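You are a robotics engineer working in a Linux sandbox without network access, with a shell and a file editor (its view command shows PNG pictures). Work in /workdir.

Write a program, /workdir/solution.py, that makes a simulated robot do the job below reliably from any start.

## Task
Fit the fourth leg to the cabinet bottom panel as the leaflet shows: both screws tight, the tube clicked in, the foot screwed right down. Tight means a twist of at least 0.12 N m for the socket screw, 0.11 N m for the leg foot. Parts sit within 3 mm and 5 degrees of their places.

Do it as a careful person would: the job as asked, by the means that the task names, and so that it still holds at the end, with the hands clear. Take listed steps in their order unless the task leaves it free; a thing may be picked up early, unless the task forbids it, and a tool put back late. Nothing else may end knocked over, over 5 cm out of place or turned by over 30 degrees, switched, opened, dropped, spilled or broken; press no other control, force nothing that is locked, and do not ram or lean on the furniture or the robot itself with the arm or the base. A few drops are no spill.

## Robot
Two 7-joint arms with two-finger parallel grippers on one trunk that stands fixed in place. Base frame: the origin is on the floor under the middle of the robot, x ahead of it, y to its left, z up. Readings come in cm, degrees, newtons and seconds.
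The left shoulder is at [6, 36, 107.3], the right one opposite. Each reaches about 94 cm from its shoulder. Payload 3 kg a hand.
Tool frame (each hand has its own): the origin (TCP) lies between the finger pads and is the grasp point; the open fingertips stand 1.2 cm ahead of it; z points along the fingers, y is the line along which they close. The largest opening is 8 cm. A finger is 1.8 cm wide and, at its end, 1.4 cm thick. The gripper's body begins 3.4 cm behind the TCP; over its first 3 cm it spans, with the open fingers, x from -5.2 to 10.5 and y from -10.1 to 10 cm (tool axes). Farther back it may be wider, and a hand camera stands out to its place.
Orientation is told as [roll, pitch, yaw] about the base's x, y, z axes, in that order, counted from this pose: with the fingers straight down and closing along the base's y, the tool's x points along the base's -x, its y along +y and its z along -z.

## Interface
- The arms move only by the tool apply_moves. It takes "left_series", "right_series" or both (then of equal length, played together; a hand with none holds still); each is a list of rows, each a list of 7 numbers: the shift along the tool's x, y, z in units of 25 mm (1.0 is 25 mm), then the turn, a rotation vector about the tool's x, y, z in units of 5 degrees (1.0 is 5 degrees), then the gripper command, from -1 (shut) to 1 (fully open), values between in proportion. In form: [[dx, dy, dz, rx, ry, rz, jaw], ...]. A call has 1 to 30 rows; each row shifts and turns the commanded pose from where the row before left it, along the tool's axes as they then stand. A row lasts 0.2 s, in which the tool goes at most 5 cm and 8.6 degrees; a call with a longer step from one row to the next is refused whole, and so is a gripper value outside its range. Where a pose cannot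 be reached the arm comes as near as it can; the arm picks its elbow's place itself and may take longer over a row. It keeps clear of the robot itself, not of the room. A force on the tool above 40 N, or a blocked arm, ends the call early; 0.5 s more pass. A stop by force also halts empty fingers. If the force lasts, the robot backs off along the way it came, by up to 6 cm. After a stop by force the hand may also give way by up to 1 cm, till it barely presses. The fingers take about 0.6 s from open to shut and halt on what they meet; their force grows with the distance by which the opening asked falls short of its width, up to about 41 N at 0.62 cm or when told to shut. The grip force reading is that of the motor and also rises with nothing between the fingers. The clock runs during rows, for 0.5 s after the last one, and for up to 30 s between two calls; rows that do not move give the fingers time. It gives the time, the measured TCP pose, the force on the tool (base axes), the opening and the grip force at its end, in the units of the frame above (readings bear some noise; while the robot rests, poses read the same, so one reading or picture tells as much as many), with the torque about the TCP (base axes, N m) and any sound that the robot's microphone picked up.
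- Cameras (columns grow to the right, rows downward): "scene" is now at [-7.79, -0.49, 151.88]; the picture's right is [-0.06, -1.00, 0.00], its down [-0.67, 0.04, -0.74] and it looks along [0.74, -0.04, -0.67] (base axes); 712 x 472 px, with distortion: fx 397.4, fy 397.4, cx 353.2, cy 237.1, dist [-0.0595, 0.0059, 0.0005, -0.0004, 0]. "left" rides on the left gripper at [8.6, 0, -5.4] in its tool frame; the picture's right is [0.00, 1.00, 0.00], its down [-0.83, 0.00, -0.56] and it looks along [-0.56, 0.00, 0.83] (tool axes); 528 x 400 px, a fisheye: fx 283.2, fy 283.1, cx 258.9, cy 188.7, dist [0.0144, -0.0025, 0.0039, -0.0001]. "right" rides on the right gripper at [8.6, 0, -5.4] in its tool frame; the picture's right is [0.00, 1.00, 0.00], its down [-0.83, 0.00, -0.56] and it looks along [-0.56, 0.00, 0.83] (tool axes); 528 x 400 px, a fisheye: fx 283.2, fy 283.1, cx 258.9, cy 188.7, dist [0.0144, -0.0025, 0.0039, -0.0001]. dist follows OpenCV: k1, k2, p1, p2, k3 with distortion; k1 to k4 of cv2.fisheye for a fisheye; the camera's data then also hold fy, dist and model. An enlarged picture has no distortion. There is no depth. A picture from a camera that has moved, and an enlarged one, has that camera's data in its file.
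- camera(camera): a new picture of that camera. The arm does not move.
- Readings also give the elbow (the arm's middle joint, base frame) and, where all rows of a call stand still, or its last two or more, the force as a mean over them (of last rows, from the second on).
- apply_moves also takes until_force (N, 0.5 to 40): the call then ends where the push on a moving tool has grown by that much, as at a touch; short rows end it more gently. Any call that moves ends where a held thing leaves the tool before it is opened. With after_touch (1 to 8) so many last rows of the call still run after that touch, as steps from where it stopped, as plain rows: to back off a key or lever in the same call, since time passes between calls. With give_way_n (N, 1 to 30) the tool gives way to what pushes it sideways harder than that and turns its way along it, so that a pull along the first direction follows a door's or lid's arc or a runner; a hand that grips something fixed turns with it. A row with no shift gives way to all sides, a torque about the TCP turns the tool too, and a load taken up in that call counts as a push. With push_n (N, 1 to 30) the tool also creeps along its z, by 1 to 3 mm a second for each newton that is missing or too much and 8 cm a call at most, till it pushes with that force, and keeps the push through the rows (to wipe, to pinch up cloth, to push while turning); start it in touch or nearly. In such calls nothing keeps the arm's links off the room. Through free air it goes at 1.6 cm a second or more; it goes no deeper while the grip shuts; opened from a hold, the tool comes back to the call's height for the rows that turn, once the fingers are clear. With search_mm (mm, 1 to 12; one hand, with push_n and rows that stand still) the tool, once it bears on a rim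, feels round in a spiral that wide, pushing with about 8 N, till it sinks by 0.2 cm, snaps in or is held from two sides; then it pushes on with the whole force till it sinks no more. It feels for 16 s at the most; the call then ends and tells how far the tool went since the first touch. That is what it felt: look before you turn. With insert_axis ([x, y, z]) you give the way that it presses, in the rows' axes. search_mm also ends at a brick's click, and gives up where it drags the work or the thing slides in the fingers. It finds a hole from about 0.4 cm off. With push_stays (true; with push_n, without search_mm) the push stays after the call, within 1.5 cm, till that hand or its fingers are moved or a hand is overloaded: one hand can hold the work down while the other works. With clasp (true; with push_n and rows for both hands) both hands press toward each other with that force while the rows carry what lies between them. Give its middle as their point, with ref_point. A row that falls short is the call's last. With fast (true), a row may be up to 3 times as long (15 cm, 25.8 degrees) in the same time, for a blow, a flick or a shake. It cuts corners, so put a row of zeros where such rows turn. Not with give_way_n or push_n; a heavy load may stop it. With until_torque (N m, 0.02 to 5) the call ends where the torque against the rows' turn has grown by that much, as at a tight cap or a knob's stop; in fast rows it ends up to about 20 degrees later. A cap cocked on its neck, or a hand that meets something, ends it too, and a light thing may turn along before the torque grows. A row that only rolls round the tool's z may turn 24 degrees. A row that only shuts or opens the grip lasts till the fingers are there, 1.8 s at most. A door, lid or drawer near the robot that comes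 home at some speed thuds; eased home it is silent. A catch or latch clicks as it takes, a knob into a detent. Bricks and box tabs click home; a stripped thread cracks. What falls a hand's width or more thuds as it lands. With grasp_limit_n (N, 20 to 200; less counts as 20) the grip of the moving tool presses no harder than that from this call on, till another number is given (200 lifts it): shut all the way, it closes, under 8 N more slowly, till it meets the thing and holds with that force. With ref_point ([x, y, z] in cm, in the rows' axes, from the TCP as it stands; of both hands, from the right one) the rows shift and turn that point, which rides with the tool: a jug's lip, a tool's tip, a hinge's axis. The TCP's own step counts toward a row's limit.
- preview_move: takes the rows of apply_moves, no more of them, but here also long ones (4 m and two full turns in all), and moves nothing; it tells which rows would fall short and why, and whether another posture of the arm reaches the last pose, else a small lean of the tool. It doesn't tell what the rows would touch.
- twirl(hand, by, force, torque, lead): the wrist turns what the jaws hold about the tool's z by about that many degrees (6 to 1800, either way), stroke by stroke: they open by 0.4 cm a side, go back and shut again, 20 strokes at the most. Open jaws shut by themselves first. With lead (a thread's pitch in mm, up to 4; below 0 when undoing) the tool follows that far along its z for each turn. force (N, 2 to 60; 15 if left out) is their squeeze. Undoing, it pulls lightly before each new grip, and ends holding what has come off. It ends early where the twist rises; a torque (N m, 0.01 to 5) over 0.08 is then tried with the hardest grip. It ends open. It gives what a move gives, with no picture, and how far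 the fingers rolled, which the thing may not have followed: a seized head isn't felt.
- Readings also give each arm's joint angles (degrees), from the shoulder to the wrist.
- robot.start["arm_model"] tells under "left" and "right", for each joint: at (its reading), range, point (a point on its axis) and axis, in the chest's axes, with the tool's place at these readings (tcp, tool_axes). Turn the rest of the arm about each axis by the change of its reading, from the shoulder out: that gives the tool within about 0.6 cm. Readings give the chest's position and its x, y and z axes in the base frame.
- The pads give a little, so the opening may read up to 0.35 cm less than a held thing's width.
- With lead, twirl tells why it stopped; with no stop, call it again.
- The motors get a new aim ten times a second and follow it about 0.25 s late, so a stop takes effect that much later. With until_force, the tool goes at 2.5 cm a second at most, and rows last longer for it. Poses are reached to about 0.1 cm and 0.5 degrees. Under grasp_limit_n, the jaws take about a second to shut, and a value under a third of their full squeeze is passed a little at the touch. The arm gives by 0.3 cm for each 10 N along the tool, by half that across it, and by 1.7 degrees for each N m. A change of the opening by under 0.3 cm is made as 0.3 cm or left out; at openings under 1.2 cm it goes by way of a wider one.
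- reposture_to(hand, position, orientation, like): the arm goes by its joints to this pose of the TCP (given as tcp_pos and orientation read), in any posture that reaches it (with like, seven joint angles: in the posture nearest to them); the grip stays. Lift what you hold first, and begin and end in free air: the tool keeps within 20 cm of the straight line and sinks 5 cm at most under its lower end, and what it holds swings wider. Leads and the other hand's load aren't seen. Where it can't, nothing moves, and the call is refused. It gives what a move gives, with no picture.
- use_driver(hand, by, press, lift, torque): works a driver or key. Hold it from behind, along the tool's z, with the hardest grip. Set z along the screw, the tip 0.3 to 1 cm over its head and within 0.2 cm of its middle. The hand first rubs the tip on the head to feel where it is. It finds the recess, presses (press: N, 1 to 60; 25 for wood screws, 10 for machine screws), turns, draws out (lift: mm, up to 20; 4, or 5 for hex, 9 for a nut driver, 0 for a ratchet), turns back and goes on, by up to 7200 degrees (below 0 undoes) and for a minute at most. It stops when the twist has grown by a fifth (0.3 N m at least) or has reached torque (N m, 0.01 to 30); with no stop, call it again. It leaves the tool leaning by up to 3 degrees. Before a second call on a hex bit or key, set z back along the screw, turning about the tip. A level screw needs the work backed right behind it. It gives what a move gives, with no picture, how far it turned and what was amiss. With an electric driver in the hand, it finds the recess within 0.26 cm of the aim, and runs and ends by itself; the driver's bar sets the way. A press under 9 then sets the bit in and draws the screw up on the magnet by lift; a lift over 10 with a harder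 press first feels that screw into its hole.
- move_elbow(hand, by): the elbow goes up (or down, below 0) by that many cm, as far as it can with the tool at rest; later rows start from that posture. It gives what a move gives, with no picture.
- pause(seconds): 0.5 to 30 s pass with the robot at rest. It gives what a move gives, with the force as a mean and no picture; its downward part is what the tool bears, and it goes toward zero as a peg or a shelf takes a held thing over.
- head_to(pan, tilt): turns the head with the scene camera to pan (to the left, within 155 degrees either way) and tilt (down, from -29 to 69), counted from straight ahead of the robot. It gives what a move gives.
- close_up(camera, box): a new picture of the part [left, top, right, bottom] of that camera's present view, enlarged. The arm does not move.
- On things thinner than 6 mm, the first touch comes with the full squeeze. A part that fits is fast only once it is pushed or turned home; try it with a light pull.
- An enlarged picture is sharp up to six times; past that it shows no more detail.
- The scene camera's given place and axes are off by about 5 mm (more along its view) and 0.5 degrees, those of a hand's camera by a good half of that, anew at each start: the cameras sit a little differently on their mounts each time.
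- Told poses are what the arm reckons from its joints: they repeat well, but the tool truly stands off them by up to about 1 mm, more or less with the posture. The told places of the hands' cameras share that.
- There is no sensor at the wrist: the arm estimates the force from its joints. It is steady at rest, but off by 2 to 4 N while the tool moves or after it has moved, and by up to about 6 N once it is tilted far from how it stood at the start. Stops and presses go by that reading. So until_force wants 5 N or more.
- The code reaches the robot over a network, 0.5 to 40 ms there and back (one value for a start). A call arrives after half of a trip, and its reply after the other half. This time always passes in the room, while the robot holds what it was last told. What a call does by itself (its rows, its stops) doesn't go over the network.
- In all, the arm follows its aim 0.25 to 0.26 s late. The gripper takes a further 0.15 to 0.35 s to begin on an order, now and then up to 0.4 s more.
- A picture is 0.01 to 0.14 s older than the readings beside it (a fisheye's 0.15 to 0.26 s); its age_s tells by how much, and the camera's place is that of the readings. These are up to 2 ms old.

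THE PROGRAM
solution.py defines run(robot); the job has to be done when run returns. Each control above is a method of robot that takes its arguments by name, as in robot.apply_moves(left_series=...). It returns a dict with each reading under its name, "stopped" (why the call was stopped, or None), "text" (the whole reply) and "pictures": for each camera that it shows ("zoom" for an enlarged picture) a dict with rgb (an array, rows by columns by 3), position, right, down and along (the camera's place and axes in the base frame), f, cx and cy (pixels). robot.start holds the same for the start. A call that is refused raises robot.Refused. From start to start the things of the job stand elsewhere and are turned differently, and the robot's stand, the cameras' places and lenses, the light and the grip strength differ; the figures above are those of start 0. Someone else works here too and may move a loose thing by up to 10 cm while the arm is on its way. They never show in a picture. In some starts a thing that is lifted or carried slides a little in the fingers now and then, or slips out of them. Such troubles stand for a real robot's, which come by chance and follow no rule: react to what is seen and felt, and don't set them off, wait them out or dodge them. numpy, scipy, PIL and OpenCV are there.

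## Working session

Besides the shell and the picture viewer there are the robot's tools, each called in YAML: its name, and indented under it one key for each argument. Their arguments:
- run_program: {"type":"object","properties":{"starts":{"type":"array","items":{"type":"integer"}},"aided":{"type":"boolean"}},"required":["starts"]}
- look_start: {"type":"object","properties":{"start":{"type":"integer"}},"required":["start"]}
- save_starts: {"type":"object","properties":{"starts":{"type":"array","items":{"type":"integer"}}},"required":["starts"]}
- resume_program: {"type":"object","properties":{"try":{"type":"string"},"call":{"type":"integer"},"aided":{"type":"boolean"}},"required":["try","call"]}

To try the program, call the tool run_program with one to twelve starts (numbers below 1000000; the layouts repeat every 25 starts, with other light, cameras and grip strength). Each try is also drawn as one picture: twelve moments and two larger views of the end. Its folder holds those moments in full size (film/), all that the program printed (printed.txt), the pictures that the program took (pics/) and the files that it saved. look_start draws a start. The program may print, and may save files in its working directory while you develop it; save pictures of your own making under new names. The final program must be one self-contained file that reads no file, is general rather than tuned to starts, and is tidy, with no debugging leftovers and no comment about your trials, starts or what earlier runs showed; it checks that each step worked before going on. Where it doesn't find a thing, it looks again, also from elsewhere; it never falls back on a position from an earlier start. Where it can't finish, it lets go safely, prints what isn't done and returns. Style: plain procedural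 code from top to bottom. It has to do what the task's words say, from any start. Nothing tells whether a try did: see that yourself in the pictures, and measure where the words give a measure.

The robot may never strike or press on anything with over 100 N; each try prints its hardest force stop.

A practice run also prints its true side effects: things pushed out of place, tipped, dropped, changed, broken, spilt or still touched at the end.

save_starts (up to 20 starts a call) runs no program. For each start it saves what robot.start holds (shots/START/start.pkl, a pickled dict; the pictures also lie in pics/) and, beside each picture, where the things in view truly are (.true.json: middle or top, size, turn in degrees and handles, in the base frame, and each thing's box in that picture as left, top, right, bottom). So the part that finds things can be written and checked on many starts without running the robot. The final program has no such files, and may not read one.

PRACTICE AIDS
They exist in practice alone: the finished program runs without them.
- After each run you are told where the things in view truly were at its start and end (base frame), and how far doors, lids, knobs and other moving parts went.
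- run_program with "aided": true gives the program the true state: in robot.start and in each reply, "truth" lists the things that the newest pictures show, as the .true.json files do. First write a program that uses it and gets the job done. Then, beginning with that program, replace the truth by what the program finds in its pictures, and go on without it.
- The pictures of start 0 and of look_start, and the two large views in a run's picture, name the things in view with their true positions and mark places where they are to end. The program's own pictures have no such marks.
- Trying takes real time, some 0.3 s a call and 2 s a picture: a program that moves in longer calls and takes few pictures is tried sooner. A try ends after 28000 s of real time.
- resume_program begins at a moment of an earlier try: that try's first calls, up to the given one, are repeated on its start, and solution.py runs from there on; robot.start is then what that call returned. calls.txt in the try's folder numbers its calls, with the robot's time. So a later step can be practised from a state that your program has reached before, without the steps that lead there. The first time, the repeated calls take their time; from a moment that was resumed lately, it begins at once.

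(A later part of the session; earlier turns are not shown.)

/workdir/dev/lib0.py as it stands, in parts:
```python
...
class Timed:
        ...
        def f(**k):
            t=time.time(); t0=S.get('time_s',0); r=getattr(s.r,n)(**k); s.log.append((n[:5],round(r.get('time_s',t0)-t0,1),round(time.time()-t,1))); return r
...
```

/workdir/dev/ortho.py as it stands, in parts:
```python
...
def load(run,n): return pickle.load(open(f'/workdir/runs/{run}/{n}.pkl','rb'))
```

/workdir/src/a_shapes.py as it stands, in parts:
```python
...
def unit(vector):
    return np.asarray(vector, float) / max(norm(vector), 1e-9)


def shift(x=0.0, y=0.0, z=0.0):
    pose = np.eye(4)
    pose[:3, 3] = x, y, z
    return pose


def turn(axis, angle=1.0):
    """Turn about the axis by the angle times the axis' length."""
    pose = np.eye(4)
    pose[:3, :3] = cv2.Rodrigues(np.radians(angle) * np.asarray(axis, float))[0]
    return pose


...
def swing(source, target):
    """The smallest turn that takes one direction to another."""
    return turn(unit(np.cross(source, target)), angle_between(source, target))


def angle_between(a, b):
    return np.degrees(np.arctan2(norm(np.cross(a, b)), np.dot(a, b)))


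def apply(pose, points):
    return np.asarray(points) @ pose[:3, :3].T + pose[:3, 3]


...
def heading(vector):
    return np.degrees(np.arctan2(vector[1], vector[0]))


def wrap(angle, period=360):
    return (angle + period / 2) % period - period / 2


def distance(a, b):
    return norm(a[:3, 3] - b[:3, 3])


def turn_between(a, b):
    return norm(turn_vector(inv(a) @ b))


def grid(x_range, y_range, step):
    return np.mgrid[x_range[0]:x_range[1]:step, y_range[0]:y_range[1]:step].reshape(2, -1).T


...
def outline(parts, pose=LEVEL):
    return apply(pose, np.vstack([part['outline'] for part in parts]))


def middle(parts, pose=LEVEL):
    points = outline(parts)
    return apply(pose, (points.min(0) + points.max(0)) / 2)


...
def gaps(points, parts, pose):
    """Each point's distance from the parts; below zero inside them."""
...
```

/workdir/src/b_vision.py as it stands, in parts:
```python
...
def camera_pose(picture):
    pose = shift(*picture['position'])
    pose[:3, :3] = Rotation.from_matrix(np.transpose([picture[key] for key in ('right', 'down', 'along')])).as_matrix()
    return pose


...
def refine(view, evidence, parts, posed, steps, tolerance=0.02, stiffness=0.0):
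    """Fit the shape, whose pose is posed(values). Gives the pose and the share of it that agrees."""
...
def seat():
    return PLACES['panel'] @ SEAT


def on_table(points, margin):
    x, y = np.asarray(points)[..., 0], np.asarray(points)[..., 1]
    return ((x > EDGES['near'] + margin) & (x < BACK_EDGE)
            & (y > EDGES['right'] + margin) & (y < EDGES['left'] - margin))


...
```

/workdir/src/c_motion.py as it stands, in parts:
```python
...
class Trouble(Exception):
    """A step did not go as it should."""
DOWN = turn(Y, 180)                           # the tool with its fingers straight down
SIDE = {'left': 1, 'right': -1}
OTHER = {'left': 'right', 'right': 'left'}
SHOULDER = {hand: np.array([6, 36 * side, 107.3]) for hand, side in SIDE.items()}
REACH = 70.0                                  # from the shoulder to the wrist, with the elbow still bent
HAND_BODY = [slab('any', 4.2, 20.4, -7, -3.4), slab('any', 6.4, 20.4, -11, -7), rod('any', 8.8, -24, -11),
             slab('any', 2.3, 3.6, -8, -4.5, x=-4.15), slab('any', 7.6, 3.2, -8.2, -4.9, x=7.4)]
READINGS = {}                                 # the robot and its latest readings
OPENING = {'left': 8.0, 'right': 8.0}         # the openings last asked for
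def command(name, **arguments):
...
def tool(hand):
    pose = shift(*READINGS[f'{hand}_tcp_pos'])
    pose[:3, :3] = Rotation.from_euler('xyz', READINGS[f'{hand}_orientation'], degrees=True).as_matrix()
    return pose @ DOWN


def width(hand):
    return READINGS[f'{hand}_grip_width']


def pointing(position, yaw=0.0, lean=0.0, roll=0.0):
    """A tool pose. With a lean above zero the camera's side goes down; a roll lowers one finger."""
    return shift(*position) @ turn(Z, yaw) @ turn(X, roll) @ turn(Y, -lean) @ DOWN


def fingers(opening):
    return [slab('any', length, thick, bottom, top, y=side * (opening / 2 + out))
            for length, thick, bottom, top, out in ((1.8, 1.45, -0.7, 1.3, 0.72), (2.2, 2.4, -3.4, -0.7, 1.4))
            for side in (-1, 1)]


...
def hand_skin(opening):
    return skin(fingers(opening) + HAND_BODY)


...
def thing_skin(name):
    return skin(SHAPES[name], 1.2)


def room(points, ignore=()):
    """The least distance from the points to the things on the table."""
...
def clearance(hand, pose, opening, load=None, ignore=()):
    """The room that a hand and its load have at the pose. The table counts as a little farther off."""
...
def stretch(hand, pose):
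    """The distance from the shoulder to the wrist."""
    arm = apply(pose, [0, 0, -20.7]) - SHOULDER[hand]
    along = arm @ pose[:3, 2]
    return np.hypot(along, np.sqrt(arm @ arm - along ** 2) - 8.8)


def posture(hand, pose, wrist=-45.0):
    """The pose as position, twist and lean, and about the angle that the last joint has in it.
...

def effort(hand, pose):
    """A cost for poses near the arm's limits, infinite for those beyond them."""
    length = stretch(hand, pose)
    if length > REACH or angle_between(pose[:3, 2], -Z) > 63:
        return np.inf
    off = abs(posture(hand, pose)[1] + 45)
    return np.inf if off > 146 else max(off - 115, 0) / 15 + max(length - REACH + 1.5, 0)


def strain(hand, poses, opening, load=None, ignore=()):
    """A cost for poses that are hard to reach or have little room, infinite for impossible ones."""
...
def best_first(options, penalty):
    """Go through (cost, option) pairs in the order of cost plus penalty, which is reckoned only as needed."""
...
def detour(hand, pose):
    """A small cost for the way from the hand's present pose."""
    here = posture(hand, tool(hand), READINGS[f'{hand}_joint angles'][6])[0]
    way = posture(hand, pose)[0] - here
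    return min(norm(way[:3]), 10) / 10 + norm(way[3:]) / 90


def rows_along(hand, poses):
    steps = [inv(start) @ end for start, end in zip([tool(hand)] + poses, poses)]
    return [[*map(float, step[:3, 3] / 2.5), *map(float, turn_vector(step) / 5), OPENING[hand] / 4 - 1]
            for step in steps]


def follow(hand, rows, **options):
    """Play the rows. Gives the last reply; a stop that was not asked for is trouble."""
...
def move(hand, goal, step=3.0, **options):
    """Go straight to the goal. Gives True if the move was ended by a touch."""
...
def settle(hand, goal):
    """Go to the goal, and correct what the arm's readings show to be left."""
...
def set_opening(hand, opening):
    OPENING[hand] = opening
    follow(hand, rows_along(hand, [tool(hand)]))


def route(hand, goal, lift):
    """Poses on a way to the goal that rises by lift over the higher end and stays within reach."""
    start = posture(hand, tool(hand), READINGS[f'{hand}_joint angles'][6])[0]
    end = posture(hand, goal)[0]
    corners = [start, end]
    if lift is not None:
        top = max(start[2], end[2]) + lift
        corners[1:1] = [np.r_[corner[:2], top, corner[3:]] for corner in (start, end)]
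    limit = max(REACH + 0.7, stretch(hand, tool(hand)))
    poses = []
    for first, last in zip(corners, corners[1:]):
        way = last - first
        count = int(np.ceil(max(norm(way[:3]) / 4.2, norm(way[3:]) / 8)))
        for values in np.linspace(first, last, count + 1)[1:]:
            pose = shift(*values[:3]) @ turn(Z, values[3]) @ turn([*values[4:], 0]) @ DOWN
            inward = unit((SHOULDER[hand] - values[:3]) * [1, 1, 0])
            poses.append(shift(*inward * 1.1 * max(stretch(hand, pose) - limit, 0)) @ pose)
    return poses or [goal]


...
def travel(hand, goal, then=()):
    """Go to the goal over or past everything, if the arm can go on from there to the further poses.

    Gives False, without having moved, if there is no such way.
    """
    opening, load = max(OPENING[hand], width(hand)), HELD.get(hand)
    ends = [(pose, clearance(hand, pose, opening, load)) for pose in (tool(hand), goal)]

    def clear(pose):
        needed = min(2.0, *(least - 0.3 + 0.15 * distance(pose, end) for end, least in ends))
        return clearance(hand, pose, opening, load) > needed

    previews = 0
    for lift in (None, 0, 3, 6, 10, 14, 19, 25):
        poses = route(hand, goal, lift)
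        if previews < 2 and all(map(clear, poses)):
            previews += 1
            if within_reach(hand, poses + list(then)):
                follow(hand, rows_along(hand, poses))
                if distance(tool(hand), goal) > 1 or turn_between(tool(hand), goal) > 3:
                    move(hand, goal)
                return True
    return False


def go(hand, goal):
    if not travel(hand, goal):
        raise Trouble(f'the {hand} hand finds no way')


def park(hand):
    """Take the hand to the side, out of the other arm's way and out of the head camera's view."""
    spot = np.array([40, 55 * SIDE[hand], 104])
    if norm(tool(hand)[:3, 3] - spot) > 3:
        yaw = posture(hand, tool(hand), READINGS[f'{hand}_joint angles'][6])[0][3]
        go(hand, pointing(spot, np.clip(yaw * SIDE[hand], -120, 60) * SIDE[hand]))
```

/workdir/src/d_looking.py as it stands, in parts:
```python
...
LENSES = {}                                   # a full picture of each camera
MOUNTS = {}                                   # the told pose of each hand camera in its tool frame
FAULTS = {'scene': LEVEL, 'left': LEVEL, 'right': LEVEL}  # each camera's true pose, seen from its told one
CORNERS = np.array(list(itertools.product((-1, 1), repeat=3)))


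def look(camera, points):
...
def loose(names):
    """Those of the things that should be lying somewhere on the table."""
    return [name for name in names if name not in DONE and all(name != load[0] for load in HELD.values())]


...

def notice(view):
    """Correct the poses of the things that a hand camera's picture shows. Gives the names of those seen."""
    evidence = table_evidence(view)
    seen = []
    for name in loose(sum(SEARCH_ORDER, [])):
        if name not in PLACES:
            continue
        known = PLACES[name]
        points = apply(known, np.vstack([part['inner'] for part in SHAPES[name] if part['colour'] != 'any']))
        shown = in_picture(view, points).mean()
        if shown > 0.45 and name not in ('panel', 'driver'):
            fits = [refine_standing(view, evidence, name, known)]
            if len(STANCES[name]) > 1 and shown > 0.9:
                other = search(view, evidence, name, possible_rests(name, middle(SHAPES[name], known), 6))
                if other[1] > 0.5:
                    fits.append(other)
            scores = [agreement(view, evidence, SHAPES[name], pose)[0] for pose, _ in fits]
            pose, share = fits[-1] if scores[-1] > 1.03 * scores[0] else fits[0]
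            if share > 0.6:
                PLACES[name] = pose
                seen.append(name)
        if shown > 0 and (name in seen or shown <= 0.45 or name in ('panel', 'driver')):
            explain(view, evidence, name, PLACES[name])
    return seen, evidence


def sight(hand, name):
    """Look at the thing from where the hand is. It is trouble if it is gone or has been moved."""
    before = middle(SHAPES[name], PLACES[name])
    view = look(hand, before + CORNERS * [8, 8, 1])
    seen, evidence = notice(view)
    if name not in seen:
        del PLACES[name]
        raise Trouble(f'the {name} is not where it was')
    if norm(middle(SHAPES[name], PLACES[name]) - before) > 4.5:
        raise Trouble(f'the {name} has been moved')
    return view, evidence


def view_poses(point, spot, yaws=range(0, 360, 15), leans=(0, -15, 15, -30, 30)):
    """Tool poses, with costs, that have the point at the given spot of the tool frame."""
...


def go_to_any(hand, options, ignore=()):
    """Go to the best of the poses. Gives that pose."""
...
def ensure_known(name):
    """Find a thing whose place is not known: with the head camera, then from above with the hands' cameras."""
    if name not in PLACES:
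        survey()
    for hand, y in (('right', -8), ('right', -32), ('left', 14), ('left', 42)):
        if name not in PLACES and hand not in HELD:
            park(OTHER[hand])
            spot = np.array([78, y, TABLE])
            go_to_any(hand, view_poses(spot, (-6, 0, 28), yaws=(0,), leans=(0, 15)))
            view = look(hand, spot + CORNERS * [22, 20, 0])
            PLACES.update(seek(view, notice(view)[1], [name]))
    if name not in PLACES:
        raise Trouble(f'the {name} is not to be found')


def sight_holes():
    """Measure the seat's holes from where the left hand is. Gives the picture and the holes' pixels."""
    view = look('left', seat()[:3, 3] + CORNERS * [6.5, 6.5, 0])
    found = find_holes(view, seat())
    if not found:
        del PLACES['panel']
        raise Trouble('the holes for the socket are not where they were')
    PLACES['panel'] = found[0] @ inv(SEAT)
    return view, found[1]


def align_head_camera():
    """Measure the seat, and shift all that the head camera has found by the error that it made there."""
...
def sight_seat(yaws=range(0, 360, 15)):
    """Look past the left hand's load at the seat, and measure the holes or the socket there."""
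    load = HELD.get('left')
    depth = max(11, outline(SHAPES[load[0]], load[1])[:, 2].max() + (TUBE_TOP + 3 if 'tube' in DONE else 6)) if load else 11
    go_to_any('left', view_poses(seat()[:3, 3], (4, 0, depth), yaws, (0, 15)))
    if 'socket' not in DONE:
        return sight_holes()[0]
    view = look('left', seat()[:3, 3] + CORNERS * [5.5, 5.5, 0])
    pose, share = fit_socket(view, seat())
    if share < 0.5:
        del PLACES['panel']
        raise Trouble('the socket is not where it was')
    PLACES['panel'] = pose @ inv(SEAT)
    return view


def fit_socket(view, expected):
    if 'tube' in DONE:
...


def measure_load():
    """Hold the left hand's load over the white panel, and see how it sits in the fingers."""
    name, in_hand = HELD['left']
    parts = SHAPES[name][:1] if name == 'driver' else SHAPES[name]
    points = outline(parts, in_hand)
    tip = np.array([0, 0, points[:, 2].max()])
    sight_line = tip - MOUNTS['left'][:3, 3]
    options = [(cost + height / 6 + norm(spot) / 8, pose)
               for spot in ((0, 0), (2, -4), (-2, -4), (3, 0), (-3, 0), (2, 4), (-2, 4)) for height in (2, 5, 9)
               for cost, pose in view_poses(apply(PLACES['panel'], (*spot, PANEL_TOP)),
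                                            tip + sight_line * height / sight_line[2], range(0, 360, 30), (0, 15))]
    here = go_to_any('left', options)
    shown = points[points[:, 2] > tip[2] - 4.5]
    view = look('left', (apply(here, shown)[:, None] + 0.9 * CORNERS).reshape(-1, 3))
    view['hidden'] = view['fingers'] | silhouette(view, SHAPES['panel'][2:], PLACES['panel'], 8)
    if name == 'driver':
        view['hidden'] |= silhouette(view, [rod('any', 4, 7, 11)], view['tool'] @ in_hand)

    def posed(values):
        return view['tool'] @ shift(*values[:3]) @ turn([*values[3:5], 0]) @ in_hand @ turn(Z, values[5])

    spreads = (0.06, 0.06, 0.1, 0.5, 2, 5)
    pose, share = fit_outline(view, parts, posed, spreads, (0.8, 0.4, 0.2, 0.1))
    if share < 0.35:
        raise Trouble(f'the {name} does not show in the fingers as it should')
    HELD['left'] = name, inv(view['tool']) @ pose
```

```bash
cd /workdir; python3 - <<'E'
s=open('src/c_motion.py').read()
s=s.replace("""    OPENING[hand] = opening
    follow(hand, rows_along(hand, [tool(hand)]))
""","""    OPENING[hand] = opening
    follow(hand, [[0, 0, 0, 0, 0, 0, opening / 4 - 1]])
""")
s=s.replace("""def effort(hand, pose):""","""def present_posture(hand):
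    return posture(hand, tool(hand), READINGS[f'{hand}_joint angles'][6])[0]


def posture_pose(values):
    return shift(*values[:3]) @ turn(Z, values[3]) @ turn([*values[4:], 0]) @ DOWN


def effort(hand, pose):""")
s=s.replace("""    here = posture(hand, tool(hand), READINGS[f'{hand}_joint angles'][6])[0]
    way = posture(hand, pose)[0] - here
""","""    if stretch(hand, pose) > REACH:
        return np.inf
    way = posture(hand, pose)[0] - present_posture(hand)
""")
s=s.replace("""    start = posture(hand, tool(hand), READINGS[f'{hand}_joint angles'][6])[0]
    end = posture(hand, goal)[0]
""","""    start, end = present_posture(hand), posture(hand, goal)[0]
""").replace("""            pose = shift(*values[:3]) @ turn(Z, values[3]) @ turn([*values[4:], 0]) @ DOWN
            inward""","""            pose = posture_pose(values)
            inward""")
s=s.replace("""    ends = [(pose, clearance(hand, pose, opening, load)) for pose in (tool(hand), goal)]

    def clear(pose):
        needed = min(2.0, *(least - 0.3 + 0.15 * distance(pose, end) for end, least in ends))
        return clearance(hand, pose, opening, load) > needed

""","""    other = OTHER[hand]
    blocking = [(fingers(width(other)) + HAND_BODY, tool(other))]
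    if other in HELD:
        blocking.append((SHAPES[HELD[other][0]], tool(other) @ HELD[other][1]))

    def free(pose):
        points = apply(pose, hand_skin(round(opening, 1)))
        return min([clearance(hand, pose, opening, load)]
                   + [gaps(points, *thing).min() for thing in blocking if distance(pose, tool(other)) < 45])

    def clear(pose):
        return free(pose) > min(2.0, *(least - 0.3 + 0.15 * distance(pose, end) for end, least in ends))

    ends = [(pose, free(pose)) for pose in (tool(hand), goal)]
""")
s=s.replace("""        yaw = posture(hand, tool(hand), READINGS[f'{hand}_joint angles'][6])[0][3]
        go(hand, pointing(spot, np.clip(yaw * SIDE[hand], -120, 60) * SIDE[hand]))
""","""        _, _, _, twist, *lean = present_posture(hand)
        twist = np.clip(twist * SIDE[hand], -110, 90) * SIDE[hand]
        go(hand, posture_pose([*spot, twist, *(lean if hand in HELD else (0, 0))]))
""")
open('src/c_motion.py','w').write(s)
s=open('src/d_looking.py').read()
s=s.replace("def notice(view):","def notice(view, sought=None):").replace("""        if shown > 0.45 and name not in ('panel', 'driver'):
""","""        judged = shown > 0.45 and (name == sought or name not in ('panel', 'driver'))
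        if judged:
""").replace("(name in seen or shown <= 0.45 or name in ('panel', 'driver'))","(name in seen or not judged)")
s=s.replace("""    view = look(hand, before + CORNERS * [8, 8, 1])
    seen, evidence = notice(view)
""","""    view = look(hand, around(outline(SHAPES[name], PLACES[name]), [5, 5, 0]))
    seen, evidence = notice(view, name)
""").replace("(apply(here, shown)[:, None] + 0.9 * CORNERS).reshape(-1, 3)","around(apply(here, shown), 0.9)")
s=s.replace("seat()[:3, 3] + CORNERS * [6.5, 6.5, 0]","around(seat()[:3, 3], [6.5, 6.5, 0])").replace("seat()[:3, 3] + CORNERS * [5.5, 5.5, 0]","around(outline(SHAPES['socket'], seat()), [1.2, 1.2, 0])").replace("spot + CORNERS * [22, 20, 0]","around(spot, [22, 20, 0])")
s=s.replace("""CORNERS = np.array(list(itertools.product((-1, 1), repeat=3)))

""","""

def around(points, margin):
    \"\"\"The corners of boxes about the points.\"\"\"
    corners = np.array(list(itertools.product((-1, 1), repeat=3))) * margin
    return (np.atleast_2d(points)[:, None] + corners).reshape(-1, 3)

""")
s+='''def sight_screw(hand, stand):
    """Look at the screw block, and measure the screw that stands there."""
    view, evidence = sight(hand, 'screw block')
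    pose = PLACES['screw block'] @ shift(*stand)
    head = [rod('steel', 0.95, SCREW_LENGTH - 0.01, SCREW_LENGTH)]
    pose, share = refine(view, evidence, head, lambda values: shift(*values) @ pose, (0.3, 0.3))
    if share < 0:
        raise Trouble('a screw is missing from its block')
    PLACES['screw'] = pose


def face_tube():
    """Look at one end of the tube, and turn its known pose so that z points to the countersunk end."""
    pose = PLACES['tube']
    ends = [end for end in (pose, pose @ turn(Y, 180)) if end[2, 2] > -0.5]

    def eye_poses(hand):
        for end, azimuth, elevation, yaw in itertools.product(ends, (0, -25, 25), (40, 55, 68), range(0, 360, 30)):
            point = apply(end, [0, 0, TUBE_LENGTH / 2])
            bearing = heading(end[:3, 2] if end[2, 2] < 0.5 else SHOULDER[hand] - point) + azimuth
            way = (turn(Z, bearing) @ turn(Y, -elevation))[:3, 0]
            upright = pointing(point, yaw)
            aim = swing((upright @ MOUNTS[hand] @ turn(X, 10))[:3, 2], -way) @ upright
            aim[:3, 3] += point + 15 * way - (aim @ MOUNTS[hand])[:3, 3]
            if room(point + np.outer(range(2, 15), way), ['tube']) > 1.8:
                yield abs(azimuth) / 20 + elevation / 8 + angle_between(aim[:3, 2], -Z) / 20, aim

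    hand = 'right' if pose[1, 3] < 10 else 'left'
    park(OTHER[hand])
    go_to_any(hand, list(eye_poses(hand)))
    sight(hand, 'tube')
    if abs(PLACES['tube'][:3, 2] @ pose[:3, 2]) < 0.9:
        raise Trouble('the tube does not lie as it seemed')
    eye = (tool(hand) @ MOUNTS[hand])[:3, 3]
    end = max((PLACES['tube'], PLACES['tube'] @ turn(Y, 180)), key=lambda end: end[:3, 2] @ (eye - end[:3, 3]))
    view = look(hand, around(apply(end, [0, 0, TUBE_LENGTH / 2]), 1.9))
    PLACES['tube'] = end if countersunk(view, end) else end @ turn(Y, 180)


def countersunk(view, end):
    return True


'''
open('src/d_looking.py','w').write(s)
E
cat > src/e_handling.py <<'E'
# ---------------------------------------------------------------- handling

STANDOFF = 10.0
ALL_ROUND = range(0, 360, 15)
# For each thing: the opening to come with, and the width that the fingers then find.
GRIPS = {'panel': (7.4, 5.05), 'driver': (8.0, 4.2), 'screw block': (7.6, 4.95), 'screwdriver': (5.6, 3.0),
         'socket': (6.8, 4.1), 'screw': (2.4, 0.95), 'tube': (5.8, 3.3), 'foot': (7.4, 5.05)}
# Each thing that fits the left hand from above is gripped at this height in its own frame.
GRIP_HEIGHT = {'socket': 2.0, 'screw': SCREW_LENGTH + 0.3, 'tube': TUBE_LENGTH / 2 - 1.7, 'foot': FOOT_HEIGHT - 0.2}


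def grasps(hands, position, leans=(0,), yaws=ALL_ROUND, rolls=(0,), back=0.0):
    """Ways to grip a thing, as cost, hand and tool pose in the thing's frame. The first lean is the best."""
    return [(abs(abs(lean) - abs(leans[0])) / 8 + abs(roll) / 2, hand, pointing(position, yaw, lean, roll) @ shift(z=-back))
            for hand in hands for yaw in yaws for lean in leans for roll in rolls]


def from_above(name, leans=(0,)):
    return grasps(['left'], (0, 0, GRIP_HEIGHT[name]), leans)


def carrying_grasps(name):
    """Ways to grip a thing in order to stand it somewhere else."""
    leans = (0, 15, -15, 30, -30, 45, -45)
    if name == 'screw block':
        return grasps(SIDE, (0, 0, 2.6), leans, (0, 180), (0, 7, -7, 14, -14, 21, -21))
    if name == 'screwdriver':
        return grasps(SIDE, (0, 0, 0), (90, -90, 75, -75, 105, -105), back=0.45)
    return grasps(SIDE, (0, 0, GRIP_HEIGHT[name]), leans + ((60, -60) if name == 'foot' else ()))


def holds(hand, name):
    return hand in HELD and HELD[hand][0] == name


def grip_strain(hand, name, pose, standoff=STANDOFF):
    """The strain of coming to grip the thing, or of leaving it, with the tool at the pose."""
    poses = [pose @ shift(z=-back) for back in (0, 3, standoff)]
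    return 6 * abs(pose[2, 1]) + strain(hand, poses, GRIPS[name][0], ignore=[name, 'screw block' if name == 'screw' else name])


def ranked_goals(hand, name, grasp, goals):
    """The goals, which are (cost, pose of the thing), as far as the hand can take the thing there."""
    goals = [(cost, goal) for cost, goal in goals if stretch(hand, goal @ grasp) <= REACH]
    return best_first(goals, lambda goal: grip_strain(hand, name, goal @ grasp, 6))


def ranked_grasps(name, pose, options, goals=None):
    """The grasps that are possible with the thing at the pose and, if there are goals, at one of these."""
    def penalty(option):
        hand, grasp = option
        cost = grip_strain(hand, name, pose @ grasp)
        if goals is not None and cost < np.inf:
            cost += next(ranked_goals(hand, name, grasp, goals), [np.inf])[0]
        return cost

    return best_first([(cost + detour(hand, pose @ grasp @ shift(z=-STANDOFF)), (hand, grasp))
                       for cost, hand, grasp in options], penalty)


def grip(hand, name, pose, back):
    """Feel the way to the pose and shut the fingers there. If the thing is not there, go back again."""
    settle(hand, pose @ shift(z=-back))
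    move(hand, pose, step=0.5, until_force=10)
    if distance(tool(hand), pose) < 0.5:
        set_opening(hand, 0)
        if abs(width(hand) - GRIPS[name][1]) < 0.45:
            return
        set_opening(hand, GRIPS[name][0])
    move(hand, pose @ shift(z=-back - 2))
    raise Trouble(f'the {hand} hand did not get hold of the {name}')


def take(name, options, goals=None, find=sight, lift=4.0):
    """Look at the thing from close by, grip it and lift it. Gives the hand, or None if no grasp is possible."""
    looked_from = None
    for _ in range(5):
        for _, (hand, grasp) in itertools.islice(ranked_grasps(name, PLACES[name], options, goals), 6):
            pose = PLACES[name] @ grasp
            standoff = pose @ shift(z=-STANDOFF)
            near = looked_from == hand and distance(tool(hand), standoff) < 4 and turn_between(tool(hand), standoff) < 35
            park(OTHER[hand])
            OPENING[hand] = GRIPS[name][0]
            if travel(hand, standoff, then=[pose]):
                break
        else:
            return None
        if near:
            known = PLACES.pop(name)
            grip(hand, name, pose, 3)
            HELD[hand] = name, inv(grasp)
            if name in ('panel', 'driver', 'screw block', 'screwdriver'):
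                HOMES.setdefault(name, known)
            if lift:
                move(hand, shift(z=lift) @ tool(hand), step=1.5)
            return hand
        find(hand, name)
        looked_from = hand
    raise Trouble(f'the {name} does not keep its place')


def release(hand, back=6.0):
    name, _ = HELD.pop(hand)
    set_opening(hand, GRIPS[name][0])
    move(hand, tool(hand) @ shift(z=-back), step=2)


def go_over(hand, goals, height):
    """Carry the load to that height over the best of the goals. Gives the goal, and the tool's pose for it."""
    name, in_hand = HELD[hand]
    park(OTHER[hand])
    goals = [(cost + detour(hand, goal @ inv(in_hand)), goal) for cost, goal in goals]
    for _, goal in itertools.islice(ranked_goals(hand, name, inv(in_hand), goals), 6):
        pose = goal @ inv(in_hand)
        if travel(hand, shift(z=height) @ pose, then=[pose]):
            return goal, pose
    raise Trouble(f'the {hand} hand cannot take the {name} to its place')


def set_down(hand, goals):
    name, _ = HELD[hand]
    goal, pose = go_over(hand, goals, 2.0)
    move(hand, shift(z=-1.0) @ pose, step=0.4, until_force=6)
    if tool(hand)[2, 3] > pose[2, 3] + 1.0:
        move(hand, shift(z=4) @ pose)
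        raise Trouble(f'something is in the way of the {name}')
    release(hand)
    PLACES[name] = goal


def free_spots(name, stance, turns, extra_cost):
    """Poses on the table, with costs, where the thing has room: the stance, shifted and turned."""
    goals = []
    for spot in grid((EDGES['near'] + 3, 92), (-25, EDGES['left'] - 3), 2.2):
        for angle in turns:
            goal = shift(*spot, TABLE) @ turn(Z, angle) @ stance
            points = apply(goal, thing_skin(name))
            if on_table(points, 1.0).all() and (extra := extra_cost(goal)) < np.inf:
                space = room(points, [name])
                if space > 0.8:
                    goals.append((extra + abs(angle) / 60 + 3 * max(2.5 - space, 0), goal))
    return goals


def spots_for_left(name, grip_points):
    """Free spots where the left hand can come down on all these points of the upright thing."""
    here = PLACES.get(name, LEVEL)
    stance = STANCES[name][-1 if name == 'tube' else 0]
    tilt = here[:3, 2] * [1, 1, 0]
    upright = swing(here[:3, 2], Z) @ here if norm(tilt) > 0.5 else here
    stance = turn(Z, heading(upright[:3, 0])) @ stance

    def extra_cost(goal):
        points = apply(goal, grip_points)
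        if max(stretch('left', pointing(point)) for point in points) > REACH - 1.2:
            return np.inf
        return distance(goal, here) / 20 + min(
            max(strain('left', [pointing(point, yaw)], 7.4, ignore=[name]) for point in points) for yaw in (-90, -45, 0, 45))

    return free_spots(name, stance, (0, -30, 30, -60, 60, -90, 90), extra_cost)


def carry(name, goals):
    """Stand the thing at the best of the goals, with whichever hand can."""
    hand = next((hand for hand in SIDE if holds(hand, name)), None) or take(name, carrying_grasps(name), goals)
    if not hand:
        raise Trouble(f'no hand can move the {name}')
    set_down(hand, goals)


def fetch(name, options, goals=None):
    """Get the thing into the left hand. If that hand cannot take it where it is, it is brought nearer first."""
    if not holds('right', name):
        ensure_known(name)
        if take(name, options, goals):
            return
    carry(name, spots_for_left(name, [(0, 0, GRIP_HEIGHT[name])]))
    if not take(name, options, goals):
        raise Trouble(f'the left hand cannot take the {name}')


def hand_over(giver, giving, taking, opening):
    """Pass the load to the other hand in the air, with the two tools at these poses."""
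    taker, (name, in_hand) = OTHER[giver], HELD[giver]
    if distance(tool(giver), giving) > 1:
        park(taker)
        go(giver, giving)
    settle(giver, giving)
    OPENING[taker] = opening
    go(taker, taking @ shift(z=-7))
    grip(taker, name, taking, 4.5)
    HELD[taker] = name, inv(taking) @ giving @ in_hand
    release(giver, 7)
    park(giver)


def lower_into(goals, height, force, slack):
    """Lower the left hand's load from that height onto its goal, till it bears within slack of it.

    Where it lands on a rim, it is tried a little to the side, first in the way that the camera judges worst.
    """
    goal, pose = go_over('left', goals, height + 1.5)
    for x, y in ((0, 0), (1, 0), (-1, 0), (0, 1), (0, -1), (2, 0), (-2, 0)):
        aim = shift(*(0.09 * (x * pose[:3, 0] + y * pose[:3, 1]))[:2]) @ pose
        settle('left', shift(z=height) @ aim)
        move('left', shift(z=-0.5) @ aim, step=0.15, until_force=force)
        if tool('left')[2, 3] < pose[2, 3] + slack:
            return goal
        move('left', shift(z=height) @ tool('left'))
    raise Trouble(f'the {HELD["left"][0]} does not go in')


def any_turn(pose):
    return [(0, pose @ turn(Z, yaw)) for yaw in range(0, 360, 10)]


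E
cat > src/f_job.py <<'E'
# ---------------------------------------------------------------- the job

SCREW_SET = 1.9 - SCREW_LENGTH + 0.1          # height of a screw's tip over the panel when it stands in its hole
SCREWS = list(zip(('first screw', 'second screw'), SCREW_HOLES))
HAND_OVER = {}                                # the tools' poses when the driver changed hands


def find_things():
    survey()
    for name in loose(sum(SEARCH_ORDER, [])):
        ensure_known(name)
    align_head_camera()


def seat_strain(panel):
    """How far the left arm is from its limit when it works upright at the seat."""
    points = apply(panel @ SEAT, [(x, 0, z) for x in (-3.3, 3.3) for z in (2, 21)])
    return max(stretch('left', pointing(point)) for point in points) - REACH


def sweep(goal):
    """The panel's poses on a straight way to the goal."""
    way = goal[:3, 3] - PLACES['panel'][:3, 3]
    return [shift(*way * share) @ PLACES['panel'] for share in (0.25, 0.5, 0.75, 1)]


def drag_panel(goal):
    """Slide the panel to the goal by one of its legs."""
    options = [option for x, y in FITTED
               for option in grasps(['left'], (x, y, PANEL_TOP + LEG_HEIGHT - 0.6), (0, 15, -15, 30, -30))]
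    way = goal[:3, 3] - PLACES['panel'][:3, 3]
    moved = shift(*way) @ PLACES['panel']
    if not take('panel', options, [(0, moved)], find=lambda hand, name: None, lift=0):
        raise Trouble('the left hand cannot take the panel')
    try:
        move('left', shift(*way) @ tool('left'), step=0.8)
    finally:
        if 'left' in HELD:
            PLACES['panel'] = tool('left') @ HELD['left'][1]
            release('left')


def bring_panel():
    """If the seat is out of the left arm's reach, draw the panel nearer. The screwdriver may have to make room."""
    ensure_known('panel')
    if seat_strain(PLACES['panel']) < -0.7:
        return

    def in_the_way(goal, name, pose):
        return min(gaps(apply(pose, thing_skin(name)), SHAPES['panel'], panel).min() for panel in sweep(goal)) < 1.2

    def penalty(goal):
        if seat_strain(goal) > -2 or not on_table(outline(SHAPES['panel'], goal), 1).all():
            return np.inf
        return sum((6 if name == 'screwdriver' else np.inf) for name, pose in PLACES.items()
                   if name != 'panel' and in_the_way(goal, name, pose))

    options = [(norm(way), shift(*way) @ PLACES['panel']) for way in grid((-24, 3), (-12, 13), 1.0)]
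    _, goal = next(best_first(options, penalty), (0, None))
    if goal is None:
        raise Trouble('there is no room to bring the panel within reach')
    here = PLACES.get('screwdriver')
    if here is not None and in_the_way(goal, 'screwdriver', here):
        def extra_cost(spot):
            if spot[1, 3] < goal[1, 3] or in_the_way(goal, 'screwdriver', spot):
                return np.inf
            return distance(spot, here) / 10

        stance = shift(*-here[:2, 3], -TABLE) @ here
        carry('screwdriver', free_spots('screwdriver', stance, (0, -45, 45, -90, 90), extra_cost))
    drag_panel(goal)
    sight_seat()


def join_panel(name, part_count):
    """From now on the thing is a part of the panel."""
    DONE.append(name)
    PLACES.pop(name, None)
    SHAPES['panel'] = SHAPES['panel'][:2 + 4 * len(FITTED)] + leg(*SEAT[:3, 3])[:part_count]


def seat_socket():
    def goals():
        return [(0, seat()), (0, seat() @ turn(Z, 180))]

    ensure_known('panel')
    if not holds('left', 'socket'):
        fetch('socket', from_above('socket', (0, 12, -12, 24, -24)), goals())
    sight_seat()
    measure_load()
    _, pose = go_over('left', goals(), PEG + 1.5)
    settle('left', shift(z=PEG + 0.25) @ pose)
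    follow('left', rows_along('left', [tool('left')] * 2), push_n=15, search_mm=4, insert_axis=list(-pose[2, :3]))
    if tool('left')[2, 3] > pose[2, 3] + 0.3:
        move('left', shift(z=3) @ pose)
        raise Trouble('the pegs of the socket did not go in')
    release('left')
    holes = seat()
    go_to_any('left', view_poses(holes[:3, 3], (4, 0, 11)))
    view = look('left', around(outline(SHAPES['socket'], holes), [1.2, 1.2, 0]))
    pose, share = fit_socket(view, holes)
    if share < 0.5 or distance(pose, holes) > 0.2 or turn_between(pose, holes) > 3.5:
        PLACES['socket'] = pose
        raise Trouble('the socket does not sit in its holes')
    PLACES['panel'] = pose @ inv(SEAT)
    join_panel('socket', 2)


def take_screw(stand):
    def locate():
        ensure_known('screw block')
        PLACES['screw'] = PLACES['screw block'] @ shift(*stand)

    try:
        for _ in range(2):
            if not any(holds(hand, 'screw block') for hand in SIDE):
                locate()
                if take('screw', from_above('screw'), find=lambda hand, name: sight_screw(hand, stand)):
                    return
                del PLACES['screw']
            carry('screw block', spots_for_left('screw block', np.add(SCREW_STANDS, GRIP_HEIGHT['screw'] * Z)))
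    finally:
        PLACES.pop('screw', None)
    raise Trouble('the left hand cannot take a screw')


def set_screws():
    """Stand both screws in their holes with the fingers."""
    for (screw, hole), stand in zip(SCREWS, SCREW_STANDS):
        if screw not in DONE:
            ensure_known('panel')
            if not holds('left', 'screw'):
                take_screw(stand)
            sight_seat()
            measure_load()
            lower_into(any_turn(seat() @ shift(*hole) @ shift(z=SCREW_SET)), PLATE - SCREW_SET + 0.3, 5, 0.28)
            release('left')
            DONE.append(screw)


def put_back(name):
    if name not in HOMES:
        return
    if not any(holds(hand, name) for hand in SIDE):
        ensure_known(name)
    home = HOMES[name]
    if name == 'panel':
        drag_panel(home)
    else:
        carry(name, [(0, home)])
    del HOMES[name]


def fetch_driver():
    """The right hand draws the driver from its block, from the side, and the left one takes it from behind."""
    if not holds('right', 'driver'):
        ensure_known('driver')
        facing = wrap(heading(PLACES['driver'][:3, 0]), 90)
        options = [(abs(yaw - facing) / 10, 'right', pointing((0, 0, 14.6), yaw, 62)) for yaw in range(-20, 41, 5)]
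        options = [(cost, hand, shift(*unit(grasp[:3, 2] * [1, 1, 0]) * -0.8) @ grasp) for cost, hand, grasp in options]

        def find(hand, name):
            sight(hand, name)
            PLACES[name] = shift(*PLACES[name][:3, 3])

        PLACES['driver'] = shift(*PLACES['driver'][:3, 3])
        if not take('driver', options, find=find, lift=9):
            raise Trouble('the right hand cannot take the driver')
        HAND_OVER['drawn'] = tool('right')
    giving = pointing((69, 10, 103), 35, 62)
    taking = pointing(apply(giving @ HELD['right'][1], [0, 0, 19.8]), 35 - 180)
    hand_over('right', giving, taking, 8)
    measure_load()
    HAND_OVER.update(right=giving, driver=taking @ HELD['left'][1])


def drive_screws():
    if not holds('left', 'driver'):
        fetch_driver()
    for screw, hole in SCREWS:
        if f'{screw} tight' not in DONE:
            ensure_known('panel')
            sight_seat()
            measure_load()
            head = seat() @ shift(*hole) @ shift(z=SCREW_SET + SCREW_LENGTH)
            _, pose = go_over('left', any_turn(shift(z=0.55) @ head), 2)
            settle('left', pose)
            reply = command('use_driver', hand='left', by=3600, press=15, lift=4)
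            tip = (tool('left') @ HELD['left'][1])[2, 3]
            move('left', shift(z=4) @ tool('left'), step=1)
            if 'twist' not in (reply['stopped'] or '') or tip > head[2, 3] - 0.7:
                raise Trouble(f'the {screw} was not driven home: {reply["stopped"]}')
            DONE.append(f'{screw} tight')


def return_driver():
    """Hand the driver back as it was handed over, and lower it into its hole."""
    if holds('left', 'driver'):
        measure_load()
        hand_over('left', HAND_OVER['driver'] @ inv(HELD['left'][1]), HAND_OVER['right'], 8)
    if not holds('right', 'driver'):
        raise Trouble('no hand holds the driver')
    drawn = HAND_OVER['drawn']
    go('right', drawn)
    settle('right', shift(z=-2) @ drawn)
    if move('right', shift(z=-4) @ drawn, step=0.3, until_force=7):
        follow('right', rows_along('right', [tool('right')] * 2), push_n=9, search_mm=10, insert_axis=list(-drawn[2, :3]))
    move('right', shift(z=drawn[2, 3] - 9.3 - tool('right')[2, 3]) @ tool('right'), step=0.5, until_force=12)
    if tool('right')[2, 3] > drawn[2, 3] - 7.5:
        move('right', drawn, step=1)
        raise Trouble('the driver does not go into its block')
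    release('right', 9)
    PLACES['driver'] = HOMES.pop('driver')
    park('right')


def fetch_tube():
    """Get the tube into the left hand, by its countersunk end."""
    if not holds('right', 'tube'):
        ensure_known('tube')
        if distance(PLACES['tube'], HAND_OVER.get('tube', LEVEL)) > 1:
            face_tube()
        if PLACES['tube'][2, 2] > 0.5:
            return fetch('tube', from_above('tube'))
        options = grasps(['right'], (0, 0, -2.3), (-110, -100, -120, 110, 100, 120), back=0.2)
        if not take('tube', options):
            raise Trouble('the right hand cannot take the tube')
    in_hand = HELD['right'][1]
    options = []
    for lean, (_, _, grasp) in itertools.product((55, 50, 60), from_above('tube')):
        taking = pointing((62, 6, 94.5), -90, lean)
        giving = taking @ inv(grasp) @ inv(in_hand)
        options.append((effort('right', giving) + 20 * abs(giving[2, 1]) + abs(angle_between(giving[:3, 2], -Z) - lean) / 10,
                        giving, taking))
    _, giving, taking = min(options, key=lambda option: option[0])
    hand_over('right', giving, taking, 7)


def click_tube():
    ensure_known('panel')
    if not holds('left', 'tube'):
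        fetch_tube()
    sight_seat()
    measure_load()
    home = seat() @ shift(z=PLATE + TUBE_LENGTH / 2)
    lower_into(any_turn(shift(z=0.25) @ home), BOSS - PLATE + 0.1, 8, 0.8)
    reply = follow('left', rows_along('left', [shift(z=-0.1 * row) @ tool('left') for row in range(1, 17)]), until_force=28)
    if 'snap' not in reply.get('heard', ''):
        move('left', shift(z=5) @ tool('left'), step=0.5)
        HELD['left'] = 'tube', HELD['left'][1] @ turn(Y, 180)
        raise Trouble('the tube did not click in')
    release('left')
    join_panel('tube', 3)


def screw_foot():
    ensure_known('panel')
    if 'foot' not in DONE:
        if not holds('left', 'foot'):
            fetch('foot', from_above('foot'))
        sight_seat()
        measure_load()
        lower_into(any_turn(seat() @ shift(z=TUBE_TOP - 0.6)), 0.9, 6, 0.25)
        height = (tool('left') @ HELD['left'][1])[2, 3] + GRIP_HEIGHT['foot']
        del HELD['left']
        join_panel('foot', 4)
        set_opening('left', 6.2)
        settle('left', pointing((*seat()[:2, 3], height), present_posture('left')[3]))
    for _ in range(5):
        reply = command('twirl', hand='left', by=1800, force=20, torque=0.22, lead=3)
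        if 'torque' in (reply['stopped'] or ''):
            break
    top = tool('left')[2, 3] + FOOT_HEIGHT - GRIP_HEIGHT['foot']
    set_opening('left', 7.4)
    move('left', shift(z=6) @ tool('left'))
    if 'torque' not in (reply['stopped'] or '') or top > seat()[2, 3] + LEG_HEIGHT + 0.5:
        raise Trouble(f'the foot is not screwed down: {reply["stopped"]}')


STEPS = [
    ('find the things', find_things),
    ('bring the panel within reach', bring_panel),
    ('measure the seat', calibrate_hand_camera),
    ('seat the socket', seat_socket),
    ('stand the screws in their holes', set_screws),
    ('put the screw block back', lambda: put_back('screw block')),
    ('drive the screws', drive_screws),
    ('put the driver back', return_driver),
    ('click the tube in', click_tube),
    ('screw the foot down', screw_foot),
    ('put the panel back', lambda: put_back('panel')),
    ('put the screwdriver back', lambda: put_back('screwdriver')),
]


def attempt(step):
    """Do a step; after trouble, try it again from what is then seen. Gives True if it is done."""
    for _ in range(4):
        try:
            step()
            return True
        except Trouble as trouble:
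            print('Trouble:', trouble)
    return False


def start(robot):
    READINGS.update(robot.start, robot=robot)
    for hand in SIDE:
        LENSES[hand] = robot.start['pictures'][hand]
        MOUNTS[hand] = inv(tool(hand)) @ camera_pose(LENSES[hand])
    command('head_to', pan=0, tilt=42)
    LENSES['scene'] = command('camera', camera='scene')['pictures']['scene']


def run(robot):
    start(robot)
    for number, (_, step) in enumerate(STEPS):
        if not attempt(step):
            print('Not done:', '; '.join(name for name, _ in STEPS[number:]))
            break
    for hand in SIDE:
        attempt(lambda: park(hand))
E
cat > dev/mock.py <<'E'
"""kinematic mock: planning only, perception replaced by the world's poses"""
import sys,pickle,time,glob,traceback,numpy as np
SRC=''.join(open(f).read() for f in sorted(glob.glob('/workdir/src/[a-f]_*.py')))
W=pickle.load(open('/workdir/dev/worlds.pkl','rb')); S0=pickle.load(open('/workdir/shots/0/start.pkl','rb'))
def trial(s,seed=0,verbose=False):
    G={}; exec(compile(SRC,'src','exec'),G); g=type('g',(),{'__getattr__':lambda s,k:G[k]})()
    rng=np.random.default_rng(s*100+seed); th,edges,d0=W[s]; off=g.shift(*-d0)
    world={n:off@p for n,p in th.items()}
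    if s==15: world['tube']=g.shift(80.7,-15.9,77.75)
    if s==12: world['foot']=g.shift(*g.middle(G['SHAPES']['foot'],world['foot'])[:2],74)
    if seed:
        for n in rng.choice(['tube','foot','screw block','screwdriver','parts block'],2,replace=False):
            for k in range(200):
                m=g.shift(*rng.uniform(-7,7,2)); pts=g.apply(m@world[n],g.thing_skin(n))
                if pts[:,0].min()>57 and pts[:,0].max()<100 and all(g.gaps(pts,G['SHAPES'][o],world[o]).min()>1 for o in world if o!=n and (n,o)!=('parts block','socket')):
                    world[n]=m@world[n]
                    if n=='parts block': world['socket']=m@world['socket']
                    break
    class R:
        Refused=ValueError; start=S0; t=0; log=[]
        def __init__(r):
            G['READINGS'].update(S0); r.p={h:g.tool(h) for h in('left','right')}; r.w={'left':8,'right':8}; r.j={h:S0[h+'_joint angles'][6] for h in r.p}; r.pics=0
        def out(r,stopped=None,**k):
            d=dict(stopped=stopped,**k)
            for h,p in r.p.items():
                d[h+'_tcp_pos']=p[:3,3].copy(); d[h+'_orientation']=G['Rotation'].from_matrix((p@G['DOWN'])[:3,:3]).as_euler('xyz',degrees=True)
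                d[h+'_grip_width']=r.w[h]; d[h+'_joint angles']=[0]*6+[r.j[h]]
            return d
        def play(r,h,rows):
            p=r.p[h]; j=r.j[h]; bad=None
            for w in rows:
                p=p@g.shift(*np.array(w[:3])*2.5)@g.turn(np.array(w[3:6])*5); j=g.posture(h,p,j)[1]
                if g.stretch(h,p)>71.9 or not -209<j<119: bad=(p[:3,3],g.stretch(h,p),j)
            return p,j,bad
        def preview_move(r,**k):
            h=[x for x in k][0].split('_')[0]; return {'stopped':None,**({h+' hand would fall short':1} if r.play(h,k[h+'_series'])[2] else {})}
        def apply_moves(r,**k):
            h='left' if 'left_series' in k else 'right'; rows=k[h+'_series']; r.t+=.5+.2*len(rows)
            for w in rows: assert np.linalg.norm(w[:3])<=2 and np.linalg.norm(w[3:6])<=1.72,('row too long',w)
            p,j,bad=r.play(h,rows)
            if bad: print('  out of reach',h,bad)
            fr=[f.name for f in traceback.extract_stack()]; stop=None
            if 'search_mm' in k: p=g.shift(z=-1.15)@p
            elif 'until_force' in k and ('lower_into' in fr or 'set_down' in fr): p=g.shift(z=.5 if 'lower_into' in fr else 1)@p; stop='force'
            r.p[h],r.j[h]=p,j
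            if rows[-1][6]>-1: r.w[h]=(rows[-1][6]+1)*4
            elif 'grip' in fr: r.w[h]=G['GRIPS'][[f for f,_ in traceback.walk_stack(None) if f.f_code.co_name=='grip'][0].f_locals['name']][1]
            return r.out(stop,heard='snap')
        def use_driver(r,**k): r.t+=25; r.p['left']=g.shift(z=-1.8)@r.p['left']; return r.out('the twist has grown')
        def twirl(r,**k): r.t+=85; r.p['left']=g.shift(z=-1.2)@r.p['left']; return r.out('torque')
        def head_to(r,**k): return r.out()
        def camera(r,**k): return {'stopped':None,'pictures':S0['pictures']}
    r=R()
    def look(*a): r.pics+=1; r.t+=.5; return None
    def survey():
        for h in G['SIDE']: g.park(h)
        G['EDGES'].update(near=edges['near']-d0[0],left=edges['left']-d0[1],right=edges['right']-d0[1]); look()
        for n in g.loose(world): G['PLACES'].setdefault(n,world[n])
    def sight_holes(): look(); return None,None
    def sight_screw(h,st): look()
    def cal():
        try: cal0()
        except (TypeError,AttributeError): pass
    cal0=G['calibrate_hand_camera']; ml0=G['measure_load']
    def ml():
        try: ml0()
        except TypeError: pass
    G.update(look=look,survey=survey,sight=lambda h,n:look(),sight_holes=sight_holes,sight_screw=sight_screw,fit_socket=lambda v,e:(e,1),measure_load=ml,countersunk=lambda v,e:e[2,2]>.5 or rng.random()<.5)
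    G['STEPS'][2]=(G['STEPS'][2][0],cal)
    notes=[]; G['print']=lambda *a:notes.append(' '.join(map(str,a)))
    for fn in('take','set_down','drag_panel'):
        def wrapf(f,fn=fn):
            def h(*a,**k):
                x=f(*a,**k)
                if fn=='take' and x:
                    p=g.tool(x); notes.append(f"{x[0].upper()}:{a[0]}/{g.angle_between(p[:3,2],-g.Z):.0f}"+(f"r{np.degrees(np.arcsin(p[2,1])):.0f}" if abs(p[2,1])>.05 else ''))
                if fn=='set_down' and verbose: notes.append(f'@{g.tool(a[0])[:2,3].round()}')
                return x
            return h
        G[fn]=wrapf(G[fn])
    t0=time.time()
    try: G['run'](r)
    except Exception: notes.append(traceback.format_exc()[-700:])
    bad=any('Trouble' in n or 'Error' in n for n in notes)
    return f"{'BAD' if bad else 'ok '} {s}/{seed} sim{r.t:.0f} pics{r.pics} cpu{time.time()-t0:.0f} "+' '.join(dict.fromkeys(notes) if bad else notes),G
def one(a): return trial(*a)[0]
if __name__=='__main__':
    from multiprocessing import Pool
    jobs=[(s,k) for k in eval(sys.argv[2]) for s in eval(sys.argv[1])]
    with Pool(2) as p:
        for o in p.imap(one,jobs):
            if len(sys.argv)<4 or o.startswith('BAD'): print(o,flush=True)
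E
cd dev; OMP_NUM_THREADS=1 OPENBLAS_NUM_THREADS=1 timeout 550 python3 mock.py "[0,2,6,15]" "[0]"
```

```text
BAD 0/0 sim34 pics8 cpu1 L:panel/0 Traceback (most recent call last):
  File "/workdir/dev/mock.py", line 82, in trial
    try: G['run'](r)
         ~~~~~~~~^^^
  File "src", line 1598, in run
  File "src", line 1579, in attempt
  File "src", line 1367, in seat_socket
  File "src", line 1238, in fetch
  File "/workdir/dev/mock.py", line 74, in h
    x=f(*a,**k)
  File "src", line 1160, in take
  File "src", line 876, in sight
  File "src", line 847, in notice
  File "src", line 463, in table_evidence
  File "src", line 247, in colour_evidence
TypeError: 'NoneType' object is not subscriptable

BAD 2/0 sim11 pics2 cpu5 Trouble: no hand can move the screwdriver Not done: bring the panel within reach; measure the seat; seat the socket; stand the screws in their holes; put the screw block back; drive the screws; put the driver back; click the tube in; screw the foot down; put the panel back; put the screwdriver back
BAD 6/0 sim21 pics7 cpu1 Traceback (most recent call last):
  File "/workdir/dev/mock.py", line 82, in trial
    try: G['run'](r)
         ~~~~~~~~^^^
  File "src", line 1598, in run
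  File "src", line 1579, in attempt
  File "src", line 1367, in seat_socket
  File "src", line 1238, in fetch
  File "/workdir/dev/mock.py", line 74, in h
    x=f(*a,**k)
  File "src", line 1160, in take
  File "src", line 876, in sight
  File "src", line 847, in notice
  File "src", line 463, in table_evidence
  File "src", line 247, in colour_evidence
TypeError: 'NoneType' object is not subscriptable

BAD 15/0 sim12 pics3 cpu2 Traceback (most recent call last):
  File "/workdir/dev/mock.py", line 82, in trial
    try: G['run'](r)
         ~~~~~~~~^^^
  File "src", line 1598, in run
  File "src", line 1579, in attempt
  File "src", line 1349, in bring_panel
  File "src", line 1228, in carry
  File "/workdir/dev/mock.py", line 74, in h
    x=f(*a,**k)
  File "src", line 1160, in take
  File "src", line 876, in sight
  File "src", line 847, in notice
  File "src", line 463, in table_evidence
  File "src", line 247, in colour_evidence
TypeError: 'NoneType' object is not subscriptable
```

```bash
cd /workdir; wc src/*; sed -i "s/^    G\['STEPS'\]\[2\]=/    G['take'].__defaults__=(None,G['sight'],4.0); G['STEPS'][2]=/" dev/mock.py; cd dev; export OMP_NUM_THREADS=1 OPENBLAS_NUM_THREADS=1;  timeout 550 python3 mock.py "[0,2,6,15]" "[0]"
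```

```text
  191  1005  7490 src/a_shapes.py
  316  1843 15936 src/b_vision.py
  268  1378 10571 src/c_motion.py
  288  1701 13531 src/d_looking.py
  216  1240  9303 src/e_handling.py
  323  1423 12905 src/f_job.py
 1602  8590 69736 total
BAD 0/0 sim267 pics34 cpu16 L:panel/0 L:socket/12 R:screw block/15 L:screw/0 R:screw block/0 R:driver/62 Trouble: the right hand cannot take the tube Not done: click the tube in; screw the foot down; put the panel back; put the screwdriver back
BAD 2/0 sim11 pics2 cpu5 Trouble: no hand can move the screwdriver Not done: bring the panel within reach; measure the seat; seat the socket; stand the screws in their holes; put the screw block back; drive the screws; put the driver back; click the tube in; screw the foot down; put the panel back; put the screwdriver back
BAD 6/0 sim253 pics33 cpu18 L:socket/0 L:screw block/31r-7 L:screw/0 R:driver/62 Trouble: the right hand cannot take the tube Not done: click the tube in; screw the foot down; put the panel back; put the screwdriver back
BAD 15/0 sim76 pics12 cpu58 L:screwdriver/15 L:panel/0 L:socket/0 Trouble: no hand can move the screw block Not done: stand the screws in their holes; put the screw block back; drive the screws; put the driver back; click the tube in; screw the foot down; put the panel back; put the screwdriver back
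```

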